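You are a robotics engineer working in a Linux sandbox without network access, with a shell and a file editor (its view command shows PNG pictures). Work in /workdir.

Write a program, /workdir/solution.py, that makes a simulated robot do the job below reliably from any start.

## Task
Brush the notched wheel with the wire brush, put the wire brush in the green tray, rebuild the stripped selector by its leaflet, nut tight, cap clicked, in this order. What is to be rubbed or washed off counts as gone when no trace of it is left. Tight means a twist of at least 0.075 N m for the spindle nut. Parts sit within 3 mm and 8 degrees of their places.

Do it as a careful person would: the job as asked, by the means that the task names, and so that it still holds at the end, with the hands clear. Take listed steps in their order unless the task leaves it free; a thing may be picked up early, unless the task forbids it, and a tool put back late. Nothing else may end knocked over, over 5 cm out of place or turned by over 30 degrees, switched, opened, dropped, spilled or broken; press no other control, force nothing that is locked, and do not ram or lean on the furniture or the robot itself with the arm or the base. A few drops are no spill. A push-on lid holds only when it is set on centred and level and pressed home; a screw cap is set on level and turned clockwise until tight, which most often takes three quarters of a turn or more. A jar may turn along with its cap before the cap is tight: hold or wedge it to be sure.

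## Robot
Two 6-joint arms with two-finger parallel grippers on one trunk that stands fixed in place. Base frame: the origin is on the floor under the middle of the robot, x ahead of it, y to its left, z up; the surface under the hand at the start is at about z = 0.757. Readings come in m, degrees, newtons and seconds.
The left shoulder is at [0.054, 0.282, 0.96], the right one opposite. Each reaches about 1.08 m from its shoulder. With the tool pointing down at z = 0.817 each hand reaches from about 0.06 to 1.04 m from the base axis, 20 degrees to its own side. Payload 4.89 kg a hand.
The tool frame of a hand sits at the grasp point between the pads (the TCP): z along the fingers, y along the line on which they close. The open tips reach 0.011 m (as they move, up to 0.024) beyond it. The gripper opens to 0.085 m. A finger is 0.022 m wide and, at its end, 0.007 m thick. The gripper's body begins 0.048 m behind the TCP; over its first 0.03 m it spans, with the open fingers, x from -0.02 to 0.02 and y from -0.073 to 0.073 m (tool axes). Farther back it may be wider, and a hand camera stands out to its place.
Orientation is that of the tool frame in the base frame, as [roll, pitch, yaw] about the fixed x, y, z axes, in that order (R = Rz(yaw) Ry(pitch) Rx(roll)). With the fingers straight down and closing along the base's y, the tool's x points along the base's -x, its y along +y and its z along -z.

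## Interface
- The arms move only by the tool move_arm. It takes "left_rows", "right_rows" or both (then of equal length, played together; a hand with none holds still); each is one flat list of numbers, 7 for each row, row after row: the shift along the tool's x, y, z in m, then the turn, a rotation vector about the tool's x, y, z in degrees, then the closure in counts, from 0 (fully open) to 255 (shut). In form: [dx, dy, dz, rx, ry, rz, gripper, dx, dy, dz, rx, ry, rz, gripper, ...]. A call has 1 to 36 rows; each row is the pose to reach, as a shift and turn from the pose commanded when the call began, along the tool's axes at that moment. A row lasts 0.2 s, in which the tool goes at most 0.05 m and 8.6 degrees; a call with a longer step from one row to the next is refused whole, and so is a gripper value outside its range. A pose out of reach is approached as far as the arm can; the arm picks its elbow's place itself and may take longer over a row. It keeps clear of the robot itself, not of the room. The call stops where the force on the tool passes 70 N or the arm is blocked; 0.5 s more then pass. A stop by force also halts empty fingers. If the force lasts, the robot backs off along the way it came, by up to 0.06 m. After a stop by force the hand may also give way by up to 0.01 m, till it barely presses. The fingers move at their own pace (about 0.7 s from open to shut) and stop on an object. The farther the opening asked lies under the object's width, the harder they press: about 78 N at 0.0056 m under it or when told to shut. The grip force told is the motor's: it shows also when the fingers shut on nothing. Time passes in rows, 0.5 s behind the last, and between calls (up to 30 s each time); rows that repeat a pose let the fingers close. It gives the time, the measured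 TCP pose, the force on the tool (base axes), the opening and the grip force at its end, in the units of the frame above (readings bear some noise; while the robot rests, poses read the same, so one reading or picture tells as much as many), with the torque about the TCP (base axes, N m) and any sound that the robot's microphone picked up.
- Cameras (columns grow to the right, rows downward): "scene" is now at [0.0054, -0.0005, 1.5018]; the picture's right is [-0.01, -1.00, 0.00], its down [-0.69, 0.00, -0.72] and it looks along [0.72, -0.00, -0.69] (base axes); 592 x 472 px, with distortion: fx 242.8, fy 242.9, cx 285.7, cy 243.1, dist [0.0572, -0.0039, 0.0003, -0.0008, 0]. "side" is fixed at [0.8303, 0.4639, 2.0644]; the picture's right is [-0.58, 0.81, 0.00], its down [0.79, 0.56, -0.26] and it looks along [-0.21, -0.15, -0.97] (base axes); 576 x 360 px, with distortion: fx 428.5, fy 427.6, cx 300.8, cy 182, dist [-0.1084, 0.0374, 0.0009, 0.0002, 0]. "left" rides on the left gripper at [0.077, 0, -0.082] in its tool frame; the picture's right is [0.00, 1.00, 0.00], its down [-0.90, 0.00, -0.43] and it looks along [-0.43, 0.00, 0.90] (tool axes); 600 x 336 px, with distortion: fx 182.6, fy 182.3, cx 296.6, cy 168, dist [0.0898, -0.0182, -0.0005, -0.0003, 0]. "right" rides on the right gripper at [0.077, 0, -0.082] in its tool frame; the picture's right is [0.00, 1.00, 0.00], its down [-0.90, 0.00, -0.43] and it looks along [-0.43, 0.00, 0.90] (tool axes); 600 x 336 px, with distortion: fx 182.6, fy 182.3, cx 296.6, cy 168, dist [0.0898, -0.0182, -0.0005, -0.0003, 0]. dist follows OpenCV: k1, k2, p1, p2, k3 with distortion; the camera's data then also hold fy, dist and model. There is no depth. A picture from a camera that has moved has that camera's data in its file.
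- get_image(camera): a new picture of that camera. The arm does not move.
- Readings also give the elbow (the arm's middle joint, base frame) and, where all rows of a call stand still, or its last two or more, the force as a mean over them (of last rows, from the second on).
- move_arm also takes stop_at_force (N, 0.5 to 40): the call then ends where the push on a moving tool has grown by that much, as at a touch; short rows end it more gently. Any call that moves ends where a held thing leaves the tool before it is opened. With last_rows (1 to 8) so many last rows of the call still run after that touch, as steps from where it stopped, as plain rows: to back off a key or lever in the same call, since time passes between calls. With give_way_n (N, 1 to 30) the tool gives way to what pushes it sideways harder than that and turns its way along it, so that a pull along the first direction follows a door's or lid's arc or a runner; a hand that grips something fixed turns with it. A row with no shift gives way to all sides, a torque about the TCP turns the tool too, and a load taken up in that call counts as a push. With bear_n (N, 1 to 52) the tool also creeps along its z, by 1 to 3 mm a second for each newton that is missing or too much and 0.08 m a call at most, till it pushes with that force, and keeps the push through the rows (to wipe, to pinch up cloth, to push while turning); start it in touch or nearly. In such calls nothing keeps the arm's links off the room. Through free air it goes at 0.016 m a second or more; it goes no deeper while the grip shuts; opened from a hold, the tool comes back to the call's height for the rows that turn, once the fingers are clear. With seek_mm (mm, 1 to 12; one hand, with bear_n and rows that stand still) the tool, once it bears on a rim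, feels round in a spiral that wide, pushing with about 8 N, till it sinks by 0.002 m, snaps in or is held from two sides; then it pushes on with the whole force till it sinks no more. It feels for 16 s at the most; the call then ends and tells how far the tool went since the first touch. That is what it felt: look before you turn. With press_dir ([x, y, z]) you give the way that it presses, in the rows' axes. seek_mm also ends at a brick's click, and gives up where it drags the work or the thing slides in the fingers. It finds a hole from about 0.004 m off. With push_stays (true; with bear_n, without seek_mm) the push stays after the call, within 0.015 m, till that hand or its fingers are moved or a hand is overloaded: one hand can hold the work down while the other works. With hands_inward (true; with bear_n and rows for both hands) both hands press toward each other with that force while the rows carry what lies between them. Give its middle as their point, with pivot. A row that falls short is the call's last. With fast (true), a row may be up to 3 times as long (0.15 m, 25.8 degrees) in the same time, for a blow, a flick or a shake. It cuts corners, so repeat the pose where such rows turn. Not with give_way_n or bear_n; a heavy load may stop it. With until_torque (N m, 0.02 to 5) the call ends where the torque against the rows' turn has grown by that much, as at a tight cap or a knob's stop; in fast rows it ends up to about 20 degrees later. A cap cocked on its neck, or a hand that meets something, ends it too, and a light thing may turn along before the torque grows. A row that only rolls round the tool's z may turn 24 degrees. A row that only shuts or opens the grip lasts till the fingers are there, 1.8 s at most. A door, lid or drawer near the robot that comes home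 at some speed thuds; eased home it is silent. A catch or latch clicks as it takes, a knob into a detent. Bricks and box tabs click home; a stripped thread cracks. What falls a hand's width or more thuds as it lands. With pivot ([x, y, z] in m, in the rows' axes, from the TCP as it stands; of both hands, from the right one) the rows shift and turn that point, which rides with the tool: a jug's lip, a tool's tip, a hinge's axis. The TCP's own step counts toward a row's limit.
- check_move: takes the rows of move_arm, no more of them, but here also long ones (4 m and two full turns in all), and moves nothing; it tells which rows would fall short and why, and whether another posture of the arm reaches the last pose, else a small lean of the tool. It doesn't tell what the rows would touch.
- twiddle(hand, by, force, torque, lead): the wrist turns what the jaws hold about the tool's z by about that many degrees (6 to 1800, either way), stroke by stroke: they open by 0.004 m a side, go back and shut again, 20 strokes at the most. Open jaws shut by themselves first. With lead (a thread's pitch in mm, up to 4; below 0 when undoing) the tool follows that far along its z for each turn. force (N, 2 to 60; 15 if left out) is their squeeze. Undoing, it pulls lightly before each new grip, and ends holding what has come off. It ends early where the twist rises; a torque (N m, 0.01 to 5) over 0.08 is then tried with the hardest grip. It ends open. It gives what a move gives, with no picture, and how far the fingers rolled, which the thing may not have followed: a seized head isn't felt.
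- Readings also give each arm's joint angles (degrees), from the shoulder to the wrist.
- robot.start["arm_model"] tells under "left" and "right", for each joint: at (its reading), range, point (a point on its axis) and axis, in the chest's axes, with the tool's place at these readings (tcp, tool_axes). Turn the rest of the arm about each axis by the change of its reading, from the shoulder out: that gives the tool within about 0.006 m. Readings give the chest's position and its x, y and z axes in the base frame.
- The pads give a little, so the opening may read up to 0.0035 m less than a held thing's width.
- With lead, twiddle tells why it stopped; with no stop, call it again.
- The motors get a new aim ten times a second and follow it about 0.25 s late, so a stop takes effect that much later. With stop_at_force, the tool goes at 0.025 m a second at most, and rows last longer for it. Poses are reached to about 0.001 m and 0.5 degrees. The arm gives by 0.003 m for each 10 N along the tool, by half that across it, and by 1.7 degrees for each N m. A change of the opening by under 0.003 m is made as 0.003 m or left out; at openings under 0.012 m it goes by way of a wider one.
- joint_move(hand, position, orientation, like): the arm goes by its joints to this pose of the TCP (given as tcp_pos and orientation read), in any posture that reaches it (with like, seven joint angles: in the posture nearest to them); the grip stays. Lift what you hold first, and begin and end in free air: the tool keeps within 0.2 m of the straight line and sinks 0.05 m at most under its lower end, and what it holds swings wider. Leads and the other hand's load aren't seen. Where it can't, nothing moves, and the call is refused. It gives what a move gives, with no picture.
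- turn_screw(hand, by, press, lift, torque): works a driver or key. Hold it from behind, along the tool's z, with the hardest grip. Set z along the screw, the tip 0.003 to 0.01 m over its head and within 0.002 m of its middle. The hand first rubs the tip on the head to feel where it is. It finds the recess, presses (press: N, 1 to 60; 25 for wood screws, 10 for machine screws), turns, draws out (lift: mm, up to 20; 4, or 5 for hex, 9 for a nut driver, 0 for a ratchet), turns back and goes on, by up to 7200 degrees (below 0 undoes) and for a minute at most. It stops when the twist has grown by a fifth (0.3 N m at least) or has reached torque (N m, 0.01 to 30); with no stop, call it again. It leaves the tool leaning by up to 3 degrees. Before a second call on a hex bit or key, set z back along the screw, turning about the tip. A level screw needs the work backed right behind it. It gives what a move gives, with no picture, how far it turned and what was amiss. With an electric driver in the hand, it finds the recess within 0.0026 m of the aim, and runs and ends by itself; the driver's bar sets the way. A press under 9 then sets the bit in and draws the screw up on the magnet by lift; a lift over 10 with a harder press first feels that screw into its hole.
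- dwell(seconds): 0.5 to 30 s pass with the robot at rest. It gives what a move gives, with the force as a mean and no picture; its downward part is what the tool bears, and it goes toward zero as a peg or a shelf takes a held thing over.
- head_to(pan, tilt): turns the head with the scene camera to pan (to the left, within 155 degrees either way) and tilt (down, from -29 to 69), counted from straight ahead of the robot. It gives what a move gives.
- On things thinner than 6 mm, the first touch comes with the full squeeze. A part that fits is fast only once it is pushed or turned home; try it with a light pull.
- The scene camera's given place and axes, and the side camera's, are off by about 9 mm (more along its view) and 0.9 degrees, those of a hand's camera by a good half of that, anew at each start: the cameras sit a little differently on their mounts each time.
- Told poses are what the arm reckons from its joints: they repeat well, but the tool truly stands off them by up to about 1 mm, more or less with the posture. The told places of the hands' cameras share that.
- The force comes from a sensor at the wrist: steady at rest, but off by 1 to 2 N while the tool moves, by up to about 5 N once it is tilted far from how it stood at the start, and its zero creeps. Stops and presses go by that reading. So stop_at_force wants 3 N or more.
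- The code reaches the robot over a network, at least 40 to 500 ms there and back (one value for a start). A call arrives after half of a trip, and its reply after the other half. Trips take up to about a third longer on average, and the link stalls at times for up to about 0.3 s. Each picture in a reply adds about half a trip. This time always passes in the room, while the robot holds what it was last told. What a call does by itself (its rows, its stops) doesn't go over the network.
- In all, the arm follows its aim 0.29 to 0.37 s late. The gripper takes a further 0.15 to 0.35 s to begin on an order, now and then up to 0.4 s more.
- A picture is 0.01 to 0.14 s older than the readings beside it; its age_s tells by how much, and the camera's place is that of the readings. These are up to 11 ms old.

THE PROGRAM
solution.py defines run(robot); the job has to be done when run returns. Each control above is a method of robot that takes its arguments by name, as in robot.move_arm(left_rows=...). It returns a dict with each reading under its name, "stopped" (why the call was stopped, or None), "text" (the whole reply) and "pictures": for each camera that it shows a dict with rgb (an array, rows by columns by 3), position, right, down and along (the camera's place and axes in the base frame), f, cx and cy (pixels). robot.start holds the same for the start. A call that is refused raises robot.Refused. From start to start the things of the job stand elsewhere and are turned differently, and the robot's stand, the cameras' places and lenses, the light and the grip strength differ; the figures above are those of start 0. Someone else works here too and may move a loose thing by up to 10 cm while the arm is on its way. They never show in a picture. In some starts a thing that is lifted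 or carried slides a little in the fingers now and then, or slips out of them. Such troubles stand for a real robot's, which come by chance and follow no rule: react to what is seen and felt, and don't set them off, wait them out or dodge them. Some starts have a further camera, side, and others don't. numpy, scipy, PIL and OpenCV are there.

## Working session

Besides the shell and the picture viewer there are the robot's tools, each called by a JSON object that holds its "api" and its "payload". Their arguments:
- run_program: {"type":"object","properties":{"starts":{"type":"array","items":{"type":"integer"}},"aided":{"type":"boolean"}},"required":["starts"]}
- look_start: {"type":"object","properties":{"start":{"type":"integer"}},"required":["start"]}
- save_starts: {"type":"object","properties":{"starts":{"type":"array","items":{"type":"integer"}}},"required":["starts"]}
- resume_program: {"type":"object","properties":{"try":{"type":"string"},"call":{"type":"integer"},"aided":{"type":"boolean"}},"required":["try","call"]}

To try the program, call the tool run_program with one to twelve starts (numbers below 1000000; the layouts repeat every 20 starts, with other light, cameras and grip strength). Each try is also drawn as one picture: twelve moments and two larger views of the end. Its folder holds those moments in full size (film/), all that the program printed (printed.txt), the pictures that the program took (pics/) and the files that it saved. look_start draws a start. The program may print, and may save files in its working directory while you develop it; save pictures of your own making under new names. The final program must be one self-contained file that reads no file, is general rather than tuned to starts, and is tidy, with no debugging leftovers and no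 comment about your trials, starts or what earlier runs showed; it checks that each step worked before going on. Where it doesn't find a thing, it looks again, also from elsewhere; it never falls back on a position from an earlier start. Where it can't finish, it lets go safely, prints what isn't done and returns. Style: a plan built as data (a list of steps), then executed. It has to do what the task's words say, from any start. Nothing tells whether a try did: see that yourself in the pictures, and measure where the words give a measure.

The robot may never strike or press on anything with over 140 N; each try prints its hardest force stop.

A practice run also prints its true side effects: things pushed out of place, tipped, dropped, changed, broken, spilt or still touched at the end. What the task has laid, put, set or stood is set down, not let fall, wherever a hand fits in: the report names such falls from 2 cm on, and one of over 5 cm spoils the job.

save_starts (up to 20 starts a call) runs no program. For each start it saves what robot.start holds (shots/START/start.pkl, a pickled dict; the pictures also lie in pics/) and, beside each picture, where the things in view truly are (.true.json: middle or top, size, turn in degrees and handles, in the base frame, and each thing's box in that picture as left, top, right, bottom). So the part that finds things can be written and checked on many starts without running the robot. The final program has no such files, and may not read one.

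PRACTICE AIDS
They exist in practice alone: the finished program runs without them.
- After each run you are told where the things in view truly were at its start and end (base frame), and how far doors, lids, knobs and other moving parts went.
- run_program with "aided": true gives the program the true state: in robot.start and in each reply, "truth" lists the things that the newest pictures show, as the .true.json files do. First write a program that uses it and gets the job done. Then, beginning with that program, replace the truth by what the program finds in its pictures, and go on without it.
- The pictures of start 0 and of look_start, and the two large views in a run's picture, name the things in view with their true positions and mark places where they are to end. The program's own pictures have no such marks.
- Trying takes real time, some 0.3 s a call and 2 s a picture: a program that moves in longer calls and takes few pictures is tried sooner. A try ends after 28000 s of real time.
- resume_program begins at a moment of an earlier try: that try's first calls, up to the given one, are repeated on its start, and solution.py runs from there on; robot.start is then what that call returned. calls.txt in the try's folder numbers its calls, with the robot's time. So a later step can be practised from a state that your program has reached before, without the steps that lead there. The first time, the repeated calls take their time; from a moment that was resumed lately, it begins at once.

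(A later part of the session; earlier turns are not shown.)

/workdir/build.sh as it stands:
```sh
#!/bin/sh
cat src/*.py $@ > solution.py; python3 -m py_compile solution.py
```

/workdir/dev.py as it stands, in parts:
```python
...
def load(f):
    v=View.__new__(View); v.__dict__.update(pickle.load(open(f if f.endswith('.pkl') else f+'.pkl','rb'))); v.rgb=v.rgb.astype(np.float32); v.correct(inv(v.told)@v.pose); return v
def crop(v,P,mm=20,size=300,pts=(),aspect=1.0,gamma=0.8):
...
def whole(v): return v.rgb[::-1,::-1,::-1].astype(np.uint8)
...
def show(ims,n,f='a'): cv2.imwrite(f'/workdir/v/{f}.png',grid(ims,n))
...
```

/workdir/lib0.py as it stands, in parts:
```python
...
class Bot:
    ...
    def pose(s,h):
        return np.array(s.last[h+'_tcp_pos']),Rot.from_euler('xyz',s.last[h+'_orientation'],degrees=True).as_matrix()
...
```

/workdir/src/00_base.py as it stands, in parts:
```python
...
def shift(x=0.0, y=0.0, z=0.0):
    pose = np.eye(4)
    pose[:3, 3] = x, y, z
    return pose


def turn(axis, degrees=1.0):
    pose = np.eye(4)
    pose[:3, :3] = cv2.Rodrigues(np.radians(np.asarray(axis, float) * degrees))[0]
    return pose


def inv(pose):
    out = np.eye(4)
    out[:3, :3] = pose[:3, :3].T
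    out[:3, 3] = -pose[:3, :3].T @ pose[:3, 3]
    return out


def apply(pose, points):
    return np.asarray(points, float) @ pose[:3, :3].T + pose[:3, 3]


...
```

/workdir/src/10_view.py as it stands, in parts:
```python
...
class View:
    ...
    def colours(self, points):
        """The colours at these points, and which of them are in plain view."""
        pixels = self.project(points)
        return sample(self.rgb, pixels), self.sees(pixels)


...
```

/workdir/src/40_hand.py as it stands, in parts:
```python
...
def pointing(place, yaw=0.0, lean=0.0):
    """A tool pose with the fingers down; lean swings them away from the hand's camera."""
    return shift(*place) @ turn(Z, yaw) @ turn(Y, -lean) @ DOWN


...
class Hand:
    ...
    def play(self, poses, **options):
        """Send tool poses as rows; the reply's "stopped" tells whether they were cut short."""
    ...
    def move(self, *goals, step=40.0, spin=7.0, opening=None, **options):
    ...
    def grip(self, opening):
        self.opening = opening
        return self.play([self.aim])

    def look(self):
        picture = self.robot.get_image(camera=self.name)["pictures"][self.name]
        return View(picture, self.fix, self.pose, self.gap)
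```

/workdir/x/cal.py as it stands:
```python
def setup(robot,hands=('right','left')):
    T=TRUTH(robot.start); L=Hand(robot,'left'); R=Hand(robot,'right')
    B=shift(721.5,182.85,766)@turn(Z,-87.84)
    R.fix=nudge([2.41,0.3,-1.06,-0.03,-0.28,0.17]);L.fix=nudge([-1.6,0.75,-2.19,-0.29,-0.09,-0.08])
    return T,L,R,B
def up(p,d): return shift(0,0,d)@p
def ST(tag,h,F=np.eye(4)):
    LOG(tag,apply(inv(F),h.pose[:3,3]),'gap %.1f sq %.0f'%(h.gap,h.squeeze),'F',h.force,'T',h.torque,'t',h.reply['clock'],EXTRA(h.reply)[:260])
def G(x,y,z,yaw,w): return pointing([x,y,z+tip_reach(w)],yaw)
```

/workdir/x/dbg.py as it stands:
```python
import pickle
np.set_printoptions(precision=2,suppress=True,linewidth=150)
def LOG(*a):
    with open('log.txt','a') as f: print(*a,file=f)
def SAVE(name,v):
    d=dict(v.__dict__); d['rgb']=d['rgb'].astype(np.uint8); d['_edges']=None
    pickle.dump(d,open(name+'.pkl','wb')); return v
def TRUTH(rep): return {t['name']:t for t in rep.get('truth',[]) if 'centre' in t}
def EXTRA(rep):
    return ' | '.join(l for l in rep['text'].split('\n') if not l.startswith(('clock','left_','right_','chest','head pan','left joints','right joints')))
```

{"api": "run_program", "payload": {"starts": [0], "aided": true}}

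```text
start 0: the program ran to its end; ended at 70 s after 30 calls; force stops 0; side effects: wire brush is still touched; gs wheel is still touched; picture: runs/010_start0/film.png
truly, at the start (base frame, m): wire brush middle [0.933, -0.044, 0.772], turned 99.0 degrees; notched wheel middle [0.73, 0.054, 0.783], turned 92.0 degrees; green tray top [0.682, -0.328, 0.761], turned -81.0 degrees; shift arm middle [0.591, 0.217, 0.776], turned 29.0 degrees; selector spindle middle [0.74, -0.026, 0.799], turned -88.0 degrees; lever spring middle [0.659, 0.444, 0.773], turned 132.0 degrees; detent lever middle [0.75, 0.412, 0.772], turned -177.0 degrees; brass shoe middle [0.598, 0.114, 0.771], turned 14.0 degrees; cable adjuster middle [0.63, -0.026, 0.772], turned 2.0 degrees; cable adjuster middle [0.632, -0.09, 0.772], turned 2.0 degrees; spindle nut middle [0.658, 0.345, 0.771], turned 174.0 degrees; black pivot cap middle [0.731, 0.367, 0.771], turned 23.0 degrees; selector housing middle [0.723, 0.183, 0.811], turned -88.0 degrees; selector parts board middle [0.677, 0.171, 0.771], turned -88.0 degrees; green tray middle [0.682, -0.328, 0.764], turned -81.0 degrees; selector wheel middle [0.936, 0.402, 0.803], turned to 0.0 degrees (shut -36.0, open 36.0)
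truly, at the end (base frame, m): wire brush middle [0.468, -0.102, 0.796], turned 93.0 degrees; notched wheel middle [0.495, 0.074, 0.766], turned 2.0 degrees; green tray top [0.682, -0.328, 0.761], turned -81.0 degrees; shift arm middle [0.591, 0.217, 0.776], turned 29.0 degrees; selector spindle middle [0.74, -0.026, 0.799], turned -88.0 degrees; detent lever middle [0.75, 0.412, 0.772], turned -177.0 degrees; brass shoe middle [0.598, 0.114, 0.771], turned 14.0 degrees; cable adjuster middle [0.63, -0.026, 0.772], turned 2.0 degrees; cable adjuster middle [0.632, -0.09, 0.772], turned 2.0 degrees; selector parts board middle [0.677, 0.171, 0.771], turned -88.0 degrees; selector housing middle [0.723, 0.183, 0.811], turned -88.0 degrees; green tray middle [0.682, -0.328, 0.764], turned -81.0 degrees; piston middle [0.615, -0.541, 0.787], turned -58.0 degrees
truly, parts that move: selector wheel turns from -36 (shut) to 36 (open) degrees: 0 at the start, 0 to 0 on the way, 0 at the end
```

```bash
cd /workdir; R=$(ls -d runs/* | tail -1); cut -c1-150 $R/log.txt; python3 -c "
from dev import *
show([cv2.resize(whole(load('$R/'+n))[90:230,220:380],None,fx=2,fy=2,interpolation=2) for n in ['w0','w1','w2','w3','w4']],5)"
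```

```text
brush [ 942.7 -123.9  785.5] gap 21.2 sq 78 F [1.7 0.5 1.5] T [-0.04  0.2  -0.02] t 9.9 
wheel [730.1  52.6 809.1] gap 22.0 sq 78 F [-0.5  0.   0.9] T [ 0.03 -0.06 -0.01] t 21.9 
lifted [729.3  52.9 919.4] gap 22.0 sq 78 F [ 0.9  0.  -2.9] T [ 0.01  0.11 -0.01] t 23.8 
down [495.5  74.1 792.1] gap 22.0 sq 77 F [ 0.7 -0.4 -2. ] T [0.06 0.1  0.01] t 30.4 stopped in row 8 (left hand): the force on the tool changed by as
over [ -33.68 -159.8    51.1 ] gap 21.2 sq 78 F [0.3 0.  0.3] T [-0.05  0.04 -0.02] t 33.6 
touch [ -32.4  -160.35   36.7 ] gap 21.2 sq 77 F [0.9 0.3 0.6] T [ 0.01  0.1  -0.03] t 36.9 stopped in row 13 (right hand): the force on the tool chan
rub [ -32.66 -159.33   31.5 ] gap 20.3 sq 78 F [0.8 1.4 2. ] T [ 0.18  0.09 -0.02] t 44.3 
  left [-0.55 -0.43 35.1 ] gap 22.0 sq 78 F [ 0.6 -0.8 -3. ] T [0.09 0.08 0.  ] t 44.3 
rub [ -32.89 -160.13   31.5 ] gap 20.3 sq 78 F [0.7 2.2 4.8] T [-0.26  0.05  0.  ] t 54.9 
  left [-0.45 -0.34 35.2 ] gap 22.0 sq 78 F [ 0.9 -0.6 -2.4] T [0.07 0.08 0.  ] t 54.9 
rub [ -32.7  -160.43   31.4 ] gap 20.3 sq 78 F [0.7 1.8 1.9] T [-0.3   0.08 -0.02] t 65.3 
  left [-0.45 -0.34 35.1 ] gap 22.0 sq 78 F [ 0.8  0.4 -2.4] T [-0.05  0.1  -0.01] t 65.3 
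```

View /workdir/v/a.png

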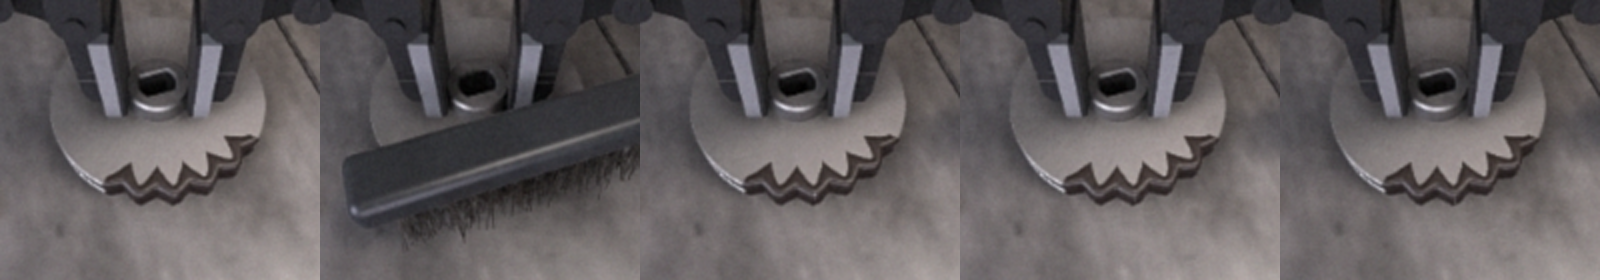

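```bash
cd /workdir; R=$(ls -d runs/* | tail -1); cat $R/calls.txt | tr '\n' ';'; python3 -c "
from dev import *
W2=shift(721.5,182.85,766)@turn(Z,-87.84)@shift(100,-230,-9)@turn(Z,90)
vs=[load('$R/'+n) for n in ['w0','w2','w3','w4']]
for v in vs:
    print(np.array([v.colours(apply(W2@turn(Z,a),[[34.5,0,10]]))[0].mean() for a in np.arange(140,221,4.45)]).round(),v.colours(apply(W2,[[-20,0,10]]))[0])
show([crop(load('runs/005_start19/wheel.pkl') if 0 else v,W2[:3,3]+[0,0,10],45,500) for v in (vs[0],vs[3])]+[cv2.resize(cv2.imread('runs/003_start0/pics/'+sorted(f for f in os.listdir('runs/003_start0/pics') if f.endswith('left.png'))[7])[::-1,::-1][60:180,240:360],None,fx=4,fy=4,interpolation=2)],3)"
```

```text
1 2.1 s move_arm;2 6.4 s move_arm;3 8.2 s move_arm;4 9.9 s move_arm;5 11.8 s move_arm;6 12.0 s get_image;7 15.1 s move_arm;8 18.8 s move_arm;9 20.3 s move_arm;10 21.9 s move_arm;11 23.8 s move_arm;12 27.9 s move_arm;13 30.4 s move_arm;14 30.5 s get_image;15 33.6 s move_arm;16 36.9 s move_arm;17 37.1 s get_image;18 44.3 s move_arm;19 45.8 s move_arm;20 46.0 s get_image;21 47.7 s move_arm;22 54.9 s move_arm;23 56.4 s move_arm;24 56.6 s get_image;25 58.2 s move_arm;26 65.3 s move_arm;27 66.9 s move_arm;28 67.0 s get_image;29 68.7 s move_arm;30 70.2 s move_arm;[ 66.  86.  61.  95.  66.  89.  67. 111.  63.  97.  74. 134.  59.  84.  78. 117.  67.  69.  74.] [[153.75 145.   144.25]]
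[ 47.  76.  61. 123.  50.  89.  63. 134.  57.  90.  64. 155.  62.  76.  57. 148.  64.  63.  53.] [[146.02 136.43 136.15]]
[ 50.  82.  64. 130.  52.  91.  64. 137.  60.  91.  67. 158.  65.  80.  56. 156.  64.  66.  51.] [[149.75 142.26 140.69]]
[ 51.  73.  61. 129.  47.  84.  61. 137.  56.  93.  62. 157.  60.  77.  54. 148.  62.  63.  50.] [[143.92 136.65 135.09]]
```

View /workdir/v/a.png

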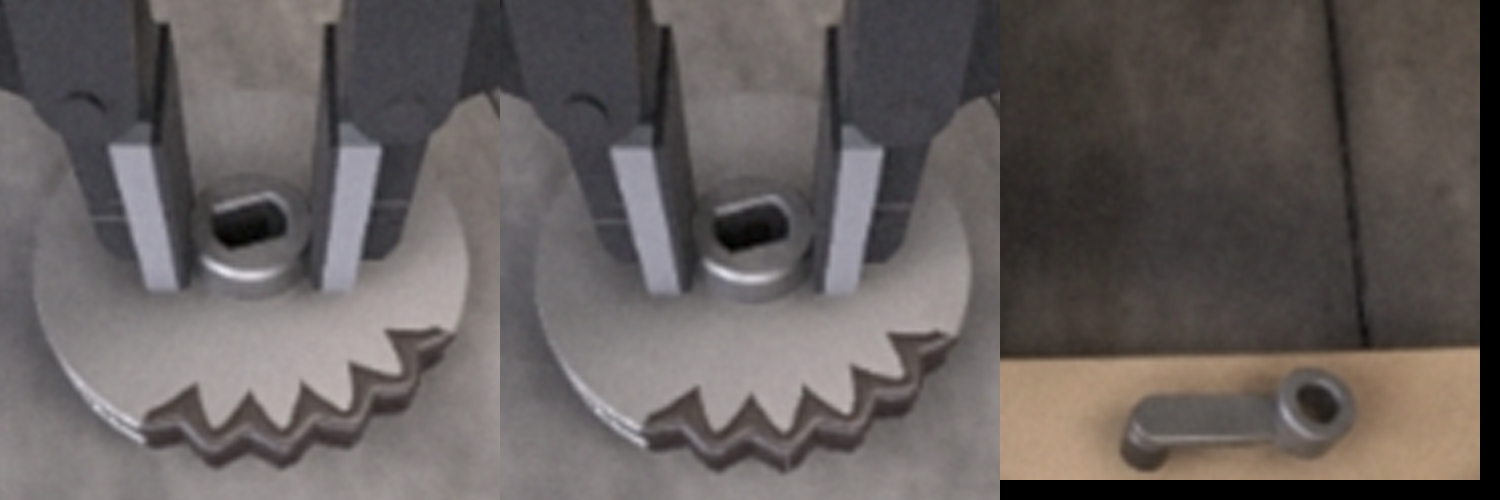

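```bash
cd /workdir; cat > x/e2.py <<'E'
def run(robot):
    T,L,R,B=setup(robot)
    W=shift(729.9,52.6,774)@turn(Z,92.2); gw=G(0,0,11,-18,22)
    Br=shift(933.4,-44.1,757)@turn(Z,98.5); gb=pointing([-15,0,8],0,20)@shift(0,0,-24.4)
    R.move(pointing([600,-350,1000],0)); g=Br@shift(0,0,22)@turn(X,-9)@shift(0,0,-22)@gb
    R.move(up(g,120),up(g,40),opening=40);R.move(g,step=10);R.grip(0);ST('brush',R);R.move(up(g,100),step=20)
    R.move(pointing([600,-350,950],92));ST('brush',R)
    g=W@gw
    L.move(up(g,150),up(g,30),opening=30);L.move(g,step=10);L.grip(0);L.move(up(g,110),step=20)
    W2=B@shift(100,-230,-9)@turn(Z,90)
    L.move(up(W2@gw,130),up(W2@gw,8));L.move(up(W2@gw,-2),step=3);SAVE('w0',L.look())
    def br(s,z,x=-33): return W2@shift(x,0,z)@turn(Z,90)@shift(-s,0,0)@gb
    R.move(br(260,80),br(220,22),br(85,22));ST('over',R,W2);SAVE('r0',R.look());R.move(br(85,2),step=1.5,stop_at_force=4);ST('touch',R,W2);SAVE('w1',L.look())
    z=apply(inv(W2),R.pose[:3,3])[2]-gb[2,3]
    for k,f in enumerate((3,6)):
        for _ in range(2): R.play([br(85+15*np.sin(i*np.pi/3),z) for i in range(1,37)],bear_n=f);ST('rub',R,W2);z=apply(inv(W2),R.pose[:3,3])[2]-gb[2,3]
        R.move(br(85,20),br(175,20));SAVE(f'w{k+2}',L.look());R.move(br(85,20),br(85,z+1));SAVE(f'r{k+1}',R.look())
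    R.move(br(85,20),br(85,20,-56),br(85,z-6,-56));R.move(br(85,z-6,-40),step=1.5,stop_at_force=4);ST('side',R,W2)
    x=apply(inv(W2),R.pose[:3,3])[0]
    for _ in range(2): R.play([br(85+15*np.sin(i*np.pi/3),z-6,x+2) for i in range(1,37)]);ST('rub',R,W2)
    R.move(br(85,z-6,-56),br(85,20,-56),br(175,20));SAVE('w4',L.look())
E
./build.sh x/dbg.py x/cal.py x/e2.py
```

```text
(no output)
```

{"api": "run_program", "payload": {"starts": [0], "aided": true}}

```text
start 0: the program ran to its end; ended at 96 s after 35 calls; force stops 0; side effects: wire brush is still touched; gs wheel is still touched; picture: runs/011_start0/film.png
truly, at the start (base frame, m): wire brush middle [0.933, -0.044, 0.772], turned 99.0 degrees; notched wheel middle [0.73, 0.054, 0.783], turned 92.0 degrees; green tray top [0.682, -0.328, 0.761], turned -81.0 degrees; shift arm middle [0.591, 0.217, 0.776], turned 29.0 degrees; selector spindle middle [0.74, -0.026, 0.799], turned -88.0 degrees; lever spring middle [0.659, 0.444, 0.773], turned 132.0 degrees; detent lever middle [0.75, 0.412, 0.772], turned -177.0 degrees; brass shoe middle [0.598, 0.114, 0.771], turned 14.0 degrees; cable adjuster middle [0.63, -0.026, 0.772], turned 2.0 degrees; cable adjuster middle [0.632, -0.09, 0.772], turned 2.0 degrees; spindle nut middle [0.658, 0.345, 0.771], turned 174.0 degrees; black pivot cap middle [0.731, 0.367, 0.771], turned 23.0 degrees; selector housing middle [0.723, 0.183, 0.811], turned -88.0 degrees; selector parts board middle [0.677, 0.171, 0.771], turned -88.0 degrees; green tray middle [0.682, -0.328, 0.764], turned -81.0 degrees; selector wheel middle [0.936, 0.402, 0.803], turned to 0.0 degrees (shut -36.0, open 36.0)
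truly, at the end (base frame, m): wire brush middle [0.469, -0.106, 0.792], turned 92.0 degrees; notched wheel middle [0.496, 0.075, 0.766], turned 2.0 degrees; green tray top [0.682, -0.328, 0.761], turned -81.0 degrees; shift arm middle [0.591, 0.217, 0.776], turned 29.0 degrees; selector spindle middle [0.74, -0.026, 0.799], turned -88.0 degrees; detent lever middle [0.75, 0.412, 0.772], turned -177.0 degrees; brass shoe middle [0.598, 0.114, 0.771], turned 14.0 degrees; cable adjuster middle [0.63, -0.026, 0.772], turned 2.0 degrees; cable adjuster middle [0.632, -0.09, 0.772], turned 2.0 degrees; selector parts board middle [0.677, 0.171, 0.771], turned -88.0 degrees; selector housing middle [0.723, 0.183, 0.811], turned -88.0 degrees; green tray middle [0.682, -0.328, 0.764], turned -81.0 degrees; piston middle [0.615, -0.541, 0.787], turned -58.0 degrees
truly, parts that move: selector wheel turns from -36 (shut) to 36 (open) degrees: 0 at the start, 0 to 0 on the way, 0 at the end
```

```bash
cd /workdir; R=$(ls -d runs/* | tail -1); cut -c1-150 $R/log.txt; python3 -c "
from dev import *
show([cv2.resize(whole(load('$R/'+n))[90:230,220:380],None,fx=2,fy=2,interpolation=2) for n in ['w0','w1','w2','w3','w4']],5)"
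```

```text
brush [935.3 -68.2 786.7] gap 19.3 sq 78 F [ 1.  -0.5  1.6] T [0.01 0.1  0.07] t 9.9 
brush [ 600.3 -351.6  947.6] gap 18.7 sq 78 F [ 0.6  0.3 -0.3] T [-0.04  0.08 -0.03] t 15.1 
over [ -32.61 -107.6    53.8 ] gap 18.7 sq 77 F [-0.1 -1.4 -0.5] T [ 0.18 -0.05  0.  ] t 33.1 
touch [ -31.54 -108.34   39.4 ] gap 18.7 sq 78 F [ 0.1 -0.9  0.3] T [ 0.09 -0.08  0.  ] t 36.6 stopped in row 12 (right hand): the force on the tool c
rub [ -33.24 -108.28   40.  ] gap 18.4 sq 78 F [ 0.6 -1.1  0. ] T [0.1  0.06 0.01] t 44.8 
rub [ -32.68 -106.8    37.3 ] gap 18.4 sq 77 F [-0.2 -0.8 -0.1] T [ 0.05 -0.06 -0.02] t 52.7 
rub [ -32.32 -107.81   35.9 ] gap 18.0 sq 78 F [-0.2 -0.3  2. ] T [0.2  0.01 0.01] t 64.2 
rub [ -33.63 -107.96   35.9 ] gap 18.0 sq 78 F [0.5 0.  2.7] T [ 0.02 -0.03 -0.04] t 72.2 
side [ -55.98 -109.12   30.5 ] gap 17.3 sq 78 F [ 0.  -0.4  1.7] T [ 0.08 -0.01  0.  ] t 78.0 stopped in row 1 (right hand): the force on the tool cha
rub [ -53.76 -108.4    30.5 ] gap 17.3 sq 78 F [0.7 0.3 4.6] T [0.24 0.17 0.07] t 85.9 
rub [ -54.14 -107.89   30.3 ] gap 17.3 sq 78 F [0.2 0.9 4.7] T [0.23 0.1  0.  ] t 93.8 
```

View /workdir/v/a.png

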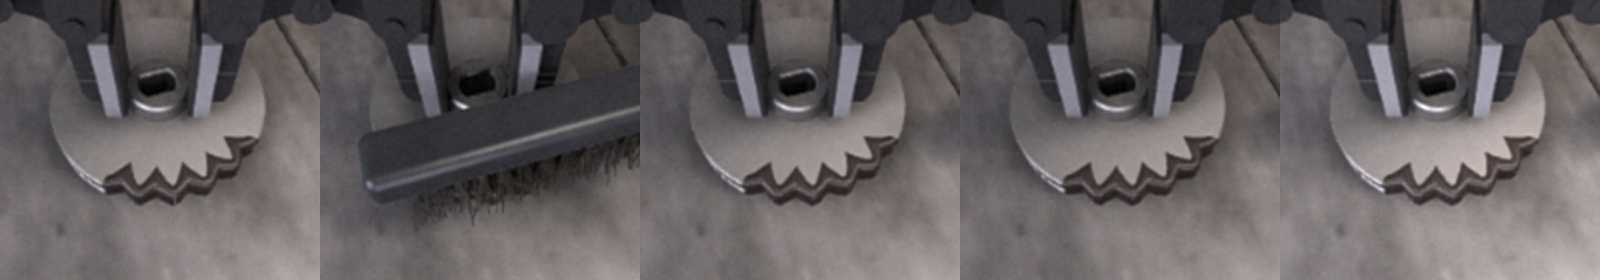

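```bash
cd /workdir && ls && ls src x runs && cat build.sh && wc -l src/*.py x/*.py *.py
```

```text
__pycache__
build.sh
dev.py
geo.py
leaf.py
lib0.py
mont.py
pics
runs
shapefit.py
shots
solution.py
src
start0
t1.py
t2.py
t3.py
t4.py
t5.py
t6.py
tab.py
v
x
runs:
002_start0
003_start0
005_start0
005_start16
005_start19
005_start3
006_start0
006_start19
007_start0
008_start0
009_start0
010_start0
011_start0

src:
00_base.py
10_view.py
20_model.py
25_parts.py
40_hand.py

x:
cal.py
dbg.py
e1.py
e2.py
#!/bin/sh
cat src/*.py $@ > solution.py; python3 -m py_compile solution.py
   85 src/00_base.py
  171 src/10_view.py
  223 src/20_model.py
   47 src/25_parts.py
   96 src/40_hand.py
    9 x/cal.py
   10 x/dbg.py
   32 x/e1.py
   21 x/e2.py
   39 dev.py
   19 geo.py
   13 leaf.py
   40 lib0.py
   15 mont.py
   30 shapefit.py
  662 solution.py
   19 t1.py
   49 t2.py
   64 t3.py
   13 t4.py
   17 t5.py
   12 t6.py
   18 tab.py
 1704 total
```

```bash
cd /workdir && cat src/00_base.py src/10_view.py
```

```text
"""Brush the notched wheel, put the brush in the tray and rebuild the gear selector.

Lengths are in mm and angles in degrees; poses are 4 x 4 matrices in the base frame.
The hand cameras are calibrated on the bench's grain, parts are found by fitting edge
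models to several pictures, and PLAN (at the end of the file) lists the steps of the job.
"""
import itertools

import cv2
import numpy as np
from scipy import ndimage
from scipy.spatial.transform import Rotation

# ---------------------------------------------------------------- geometry

X, Y, Z = np.eye(3)


def shift(x=0.0, y=0.0, z=0.0):
    pose = np.eye(4)
    pose[:3, 3] = x, y, z
    return pose


def turn(axis, degrees=1.0):
    pose = np.eye(4)
    pose[:3, :3] = cv2.Rodrigues(np.radians(np.asarray(axis, float) * degrees))[0]
    return pose


def inv(pose):
    out = np.eye(4)
    out[:3, :3] = pose[:3, :3].T
    out[:3, 3] = -pose[:3, :3].T @ pose[:3, 3]
    return out


def apply(pose, points):
    return np.asarray(points, float) @ pose[:3, :3].T + pose[:3, 3]


def rotvec(pose):
    return Rotation.from_matrix(pose[:3, :3]).as_rotvec(degrees=True)


def nudge(step):
    """The pose of a small step: three shifts, then three turns."""
    return shift(*step[:3]) @ turn(step[3:6])


def unit(v):
    return v / np.maximum(np.linalg.norm(v, axis=-1, keepdims=True), 1e-12)


def length(v):
    return np.linalg.norm(v, axis=-1)


def wrap(degrees, period=360.0):
    return (degrees + period / 2) % period - period / 2


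def heading(v):
    return np.degrees(np.arctan2(v[1], v[0]))


def angle(a, b):
    return np.degrees(np.arccos(np.clip(unit(a) @ unit(b), -1, 1)))


def robust_solve(residuals, x, scales, steps):
    """Gauss-Newton with Cauchy weights; residuals(x) gives (data rows, prior terms)."""
    x = np.array(x, float)
    for scale in scales:
        data, prior = residuals(x)
        weight = (1 + (data ** 2).sum(1, keepdims=True) / scale ** 2) ** -0.5
        base = np.r_[(data * weight).ravel(), prior]
        columns = []
        for step in np.diag(steps):
            data, prior = residuals(x + step)
            columns.append(np.r_[(data * weight).ravel(), prior] - base)
        x -= np.linalg.lstsq(np.array(columns).T, base, rcond=None)[0] * steps
    return x


# ---------------------------------------------------------------- pictures

FULL_GAP = 85.0
MOUNT = shift(77, -1.3, -82.2) @ turn(Y, -25.5) @ turn(Z, 90)


def tip_reach(gap):
    """How far the finger tips stand beyond the TCP at this opening."""
    return np.sqrt(57.15 ** 2 - (gap / 2 - 5.5) ** 2) - 32.6


def corners(xs, ys, zs):
    return np.array(list(itertools.product(xs, ys, zs)), float)


class View:
    """One picture with its camera; fix is the calibrated error of the camera's mount."""

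    def __init__(self, picture, fix=None, tool=None, gap=FULL_GAP):
        self.rgb = np.asarray(picture["rgb"]).astype(np.float32)
        self.told = np.eye(4)
        axes = np.array([picture["right"], picture["down"], picture["along"]]).T
        self.told[:3, :3] = Rotation.from_matrix(axes).as_matrix()
        self.told[:3, 3] = np.asarray(picture["position"]) * 1000
        self.focal = np.array([picture["f"], picture.get("fy", picture["f"])])
        self.centre = np.array([picture["cx"], picture["cy"]]) - 0.25
        self.dist = np.asarray(picture.get("dist", np.zeros(5)), float)
        self.tool, self.gap = tool, gap
        self.correct(np.eye(4) if fix is None else fix)

    def correct(self, fix):
        self.pose = self.told @ fix
        self.eye = self.pose[:3, 3]
        self.free = self._free_of_fingers()
        self._edges = None

    def _free_of_fingers(self):
        free = np.ones(self.rgb.shape[:2], np.uint8)
        if self.tool is not None:
            half, tip = self.gap / 2, tip_reach(self.gap)
            boxes = [corners((-12, 12), (half - 0.6, half + 8.5), (tip - 39, tip + 0.8)),
                     corners((-9, 9), (half + 6, half + 17), (tip - 60, tip - 4)),
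                     corners((-20, 20), (half + 2, half + 34), (-70, tip - 37)),
                     corners((-20, 20), (half - 8, half + 34), (-70, tip - 52)),
                     corners((-30, 30), (0, 45), (-75, -56))]
            for box, side in itertools.product(boxes, (1, -1)):
                outline = self.project(apply(self.tool, box * [1, side, 1]))
                cv2.fillConvexPoly(free, cv2.convexHull(np.round(outline).astype(np.int32)), 0)
        return free

    def _distort(self, x, y):
        k1, k2, p1, p2 = self.dist[:4]
        r2 = x * x + y * y
        gain = 1 + k1 * r2 + k2 * r2 * r2
        return (x * gain + 2 * p1 * x * y + p2 * (r2 + 2 * x * x),
                y * gain + p1 * (r2 + 2 * y * y) + 2 * p2 * x * y)

    def project(self, points):
        q = (points - self.eye) @ self.pose[:3, :3]
        depth = np.maximum(q[..., 2], 1.0)
        x, y = np.clip(q[..., 0] / depth, -1.8, 1.8), np.clip(q[..., 1] / depth, -1.2, 1.2)
        return np.stack(self._distort(x, y), -1) * self.focal + self.centre

    def local_rays(self, pixels):
        wanted = (np.asarray(pixels, float) - self.centre) / self.focal
        flat = wanted.copy()
        for _ in range(10):
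            flat += wanted - np.stack(self._distort(flat[..., 0], flat[..., 1]), -1)
        return np.concatenate([flat, np.ones_like(flat[..., :1])], -1)

    def on_level(self, pixels, z):
        rays = self.local_rays(pixels) @ self.pose[:3, :3].T
        return self.eye + rays * (z - self.eye[2]) / np.minimum(rays[..., 2:], -1e-3)

    def sees(self, pixels):
        return sample(self.free, pixels, cv2.INTER_NEAREST) > 0

    def colours(self, points):
        """The colours at these points, and which of them are in plain view."""
        pixels = self.project(points)
        return sample(self.rgb, pixels), self.sees(pixels)


def sample(image, pixels, mode=cv2.INTER_LINEAR):
    pixels = np.asarray(pixels, np.float32)
    flat = pixels.reshape(-1, 2)
    padded = np.resize(flat, (len(flat) // 256 + 1, 256, 2))
    border = cv2.BORDER_CONSTANT if mode == cv2.INTER_NEAREST else cv2.BORDER_REPLICATE
    values = cv2.remap(image, padded, None, mode, borderMode=border)
    return values.reshape(-1, *image.shape[2:])[:len(flat)].reshape(pixels.shape[:-1] + image.shape[2:])


def level_grid(frame, xs, ys, z=0.0, step=1.0):
    gx, gy = np.meshgrid(np.arange(*xs, step), np.arange(*ys, step))
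    return apply(frame, np.stack([gx, gy, np.full(gx.shape, float(z))], -1))


def blur(image, sigma):
    return cv2.GaussianBlur(image, (0, 0), sigma)


def match_grain(views, centre, z, reach):
    """Find patches of the bench's grain again in the other views."""
    half, size = 14, 210
    grid = level_grid(shift(*centre[:2]), (-size, size), (-size, size), z)
    grains, usable = [], []
    for view in views:
        rgb, seen = view.colours(grid)
        grey = np.log(rgb.mean(2) + 15)
        grains.append(blur(grey, 1.2) - blur(grey, 4))
        seen &= length(grid[..., :2] - view.eye[:2]) < 1.6 * (view.eye[2] - z)
        usable.append(cv2.erode(seen.astype(np.uint8), np.ones((2 * half + 15,) * 2)))
    matches = []
    for row, col in itertools.product(range(40, 2 * size - 40, 16), repeat=2):
        seen = sorted((i for i in range(len(views)) if usable[i][row, col]),
                      key=lambda i: length(views[i].eye - grid[row, col]))
        for first, other in zip(seen[:1] * len(seen), seen[1:]):
            wide = half + reach
            fit = cv2.matchTemplate(grains[other][row - wide:row + wide + 1, col - wide:col + wide + 1],
                                    grains[first][row - half:row + half + 1, col - half:col + half + 1],
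                                    cv2.TM_CCOEFF_NORMED)
            _, best, _, (u, v) = cv2.minMaxLoc(fit)
            if best < 0.7 or min(u, v) < 1 or max(u, v) >= 2 * reach:
                continue
            q = fit[v - 1:v + 2, u - 1:u + 2].astype(float)
            slope = np.array([q[1, 2] - q[1, 0], q[2, 1] - q[0, 1]]) / 2
            mixed = (q[0, 2] + q[2, 0] - q[0, 0] - q[2, 2]) / 4
            sharp, axes = np.linalg.eigh([[2 * q[1, 1] - q[1, 0] - q[1, 2], mixed],
                                          [mixed, 2 * q[1, 1] - q[0, 1] - q[2, 1]]])
            offset = axes @ np.clip(axes.T @ slope / np.maximum(sharp, 0.02), -1, 1) + [u - reach, v - reach]
            rays = [views[i].local_rays(views[i].project(grid[row, col] + [*d, 0]))
                    for i, d in ((first, (0, 0)), (other, offset))]
            trust = (axes * np.sqrt(np.maximum(sharp - 0.02, 0) / (1.05 - best))).T
            matches.append((first, other, *rays, trust))
    return [np.array(column) for column in zip(*matches)]


def calibrate(views, centre):
    """The error of a hand camera's mount and the bench's height, from views of its grain."""
    told = np.array([view.told for view in views])
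    x = np.r_[np.zeros(6), centre[2]]

    def residuals(x):
        poses = told @ nudge(x)

        def hits(index, local):
            rays, eyes = np.einsum("nij,nj->ni", poses[index, :3, :3], local), poses[index, :3, 3]
            slopes = rays[:, :2] / rays[:, 2:]
            return eyes[:, :2] + slopes * (x[6] - eyes[:, 2:]), slopes

        (a, slope_a), (b, slope_b) = hits(first, first_rays), hits(other, other_rays)
        miss = np.einsum("nij,nj->ni", trust, a - b)
        if boards_count:
            raised = miss + 8.7 * np.einsum("nij,nj->ni", trust, slope_a - slope_b)
            miss = np.where((length(miss) < length(raised))[:, None], miss, raised)
        return miss, x[:6] * [0.02, 0.02, 0.02, 0.2, 0.2, 0.2]

    for reach, boards_count in ((24, False), (10, False), (10, True)):
        found = match_grain(views, centre, x[6], reach)
        if not found or len(found[0]) < 40:
            return None
        first, other, first_rays, other_rays, trust = found
        scales = [0.5, 0.3, 0.3, 0.3] if boards_count else [5, 3, 2, 1, 1, 0.5, 0.5, 0.3, 0.3]
        x = robust_solve(residuals, x, scales, np.full(7, 0.01))
        for view in views:
            view.correct(nudge(x))
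    if np.median(length(residuals(x)[0])) > 0.7:
        return None
    return nudge(x), x[6]
```

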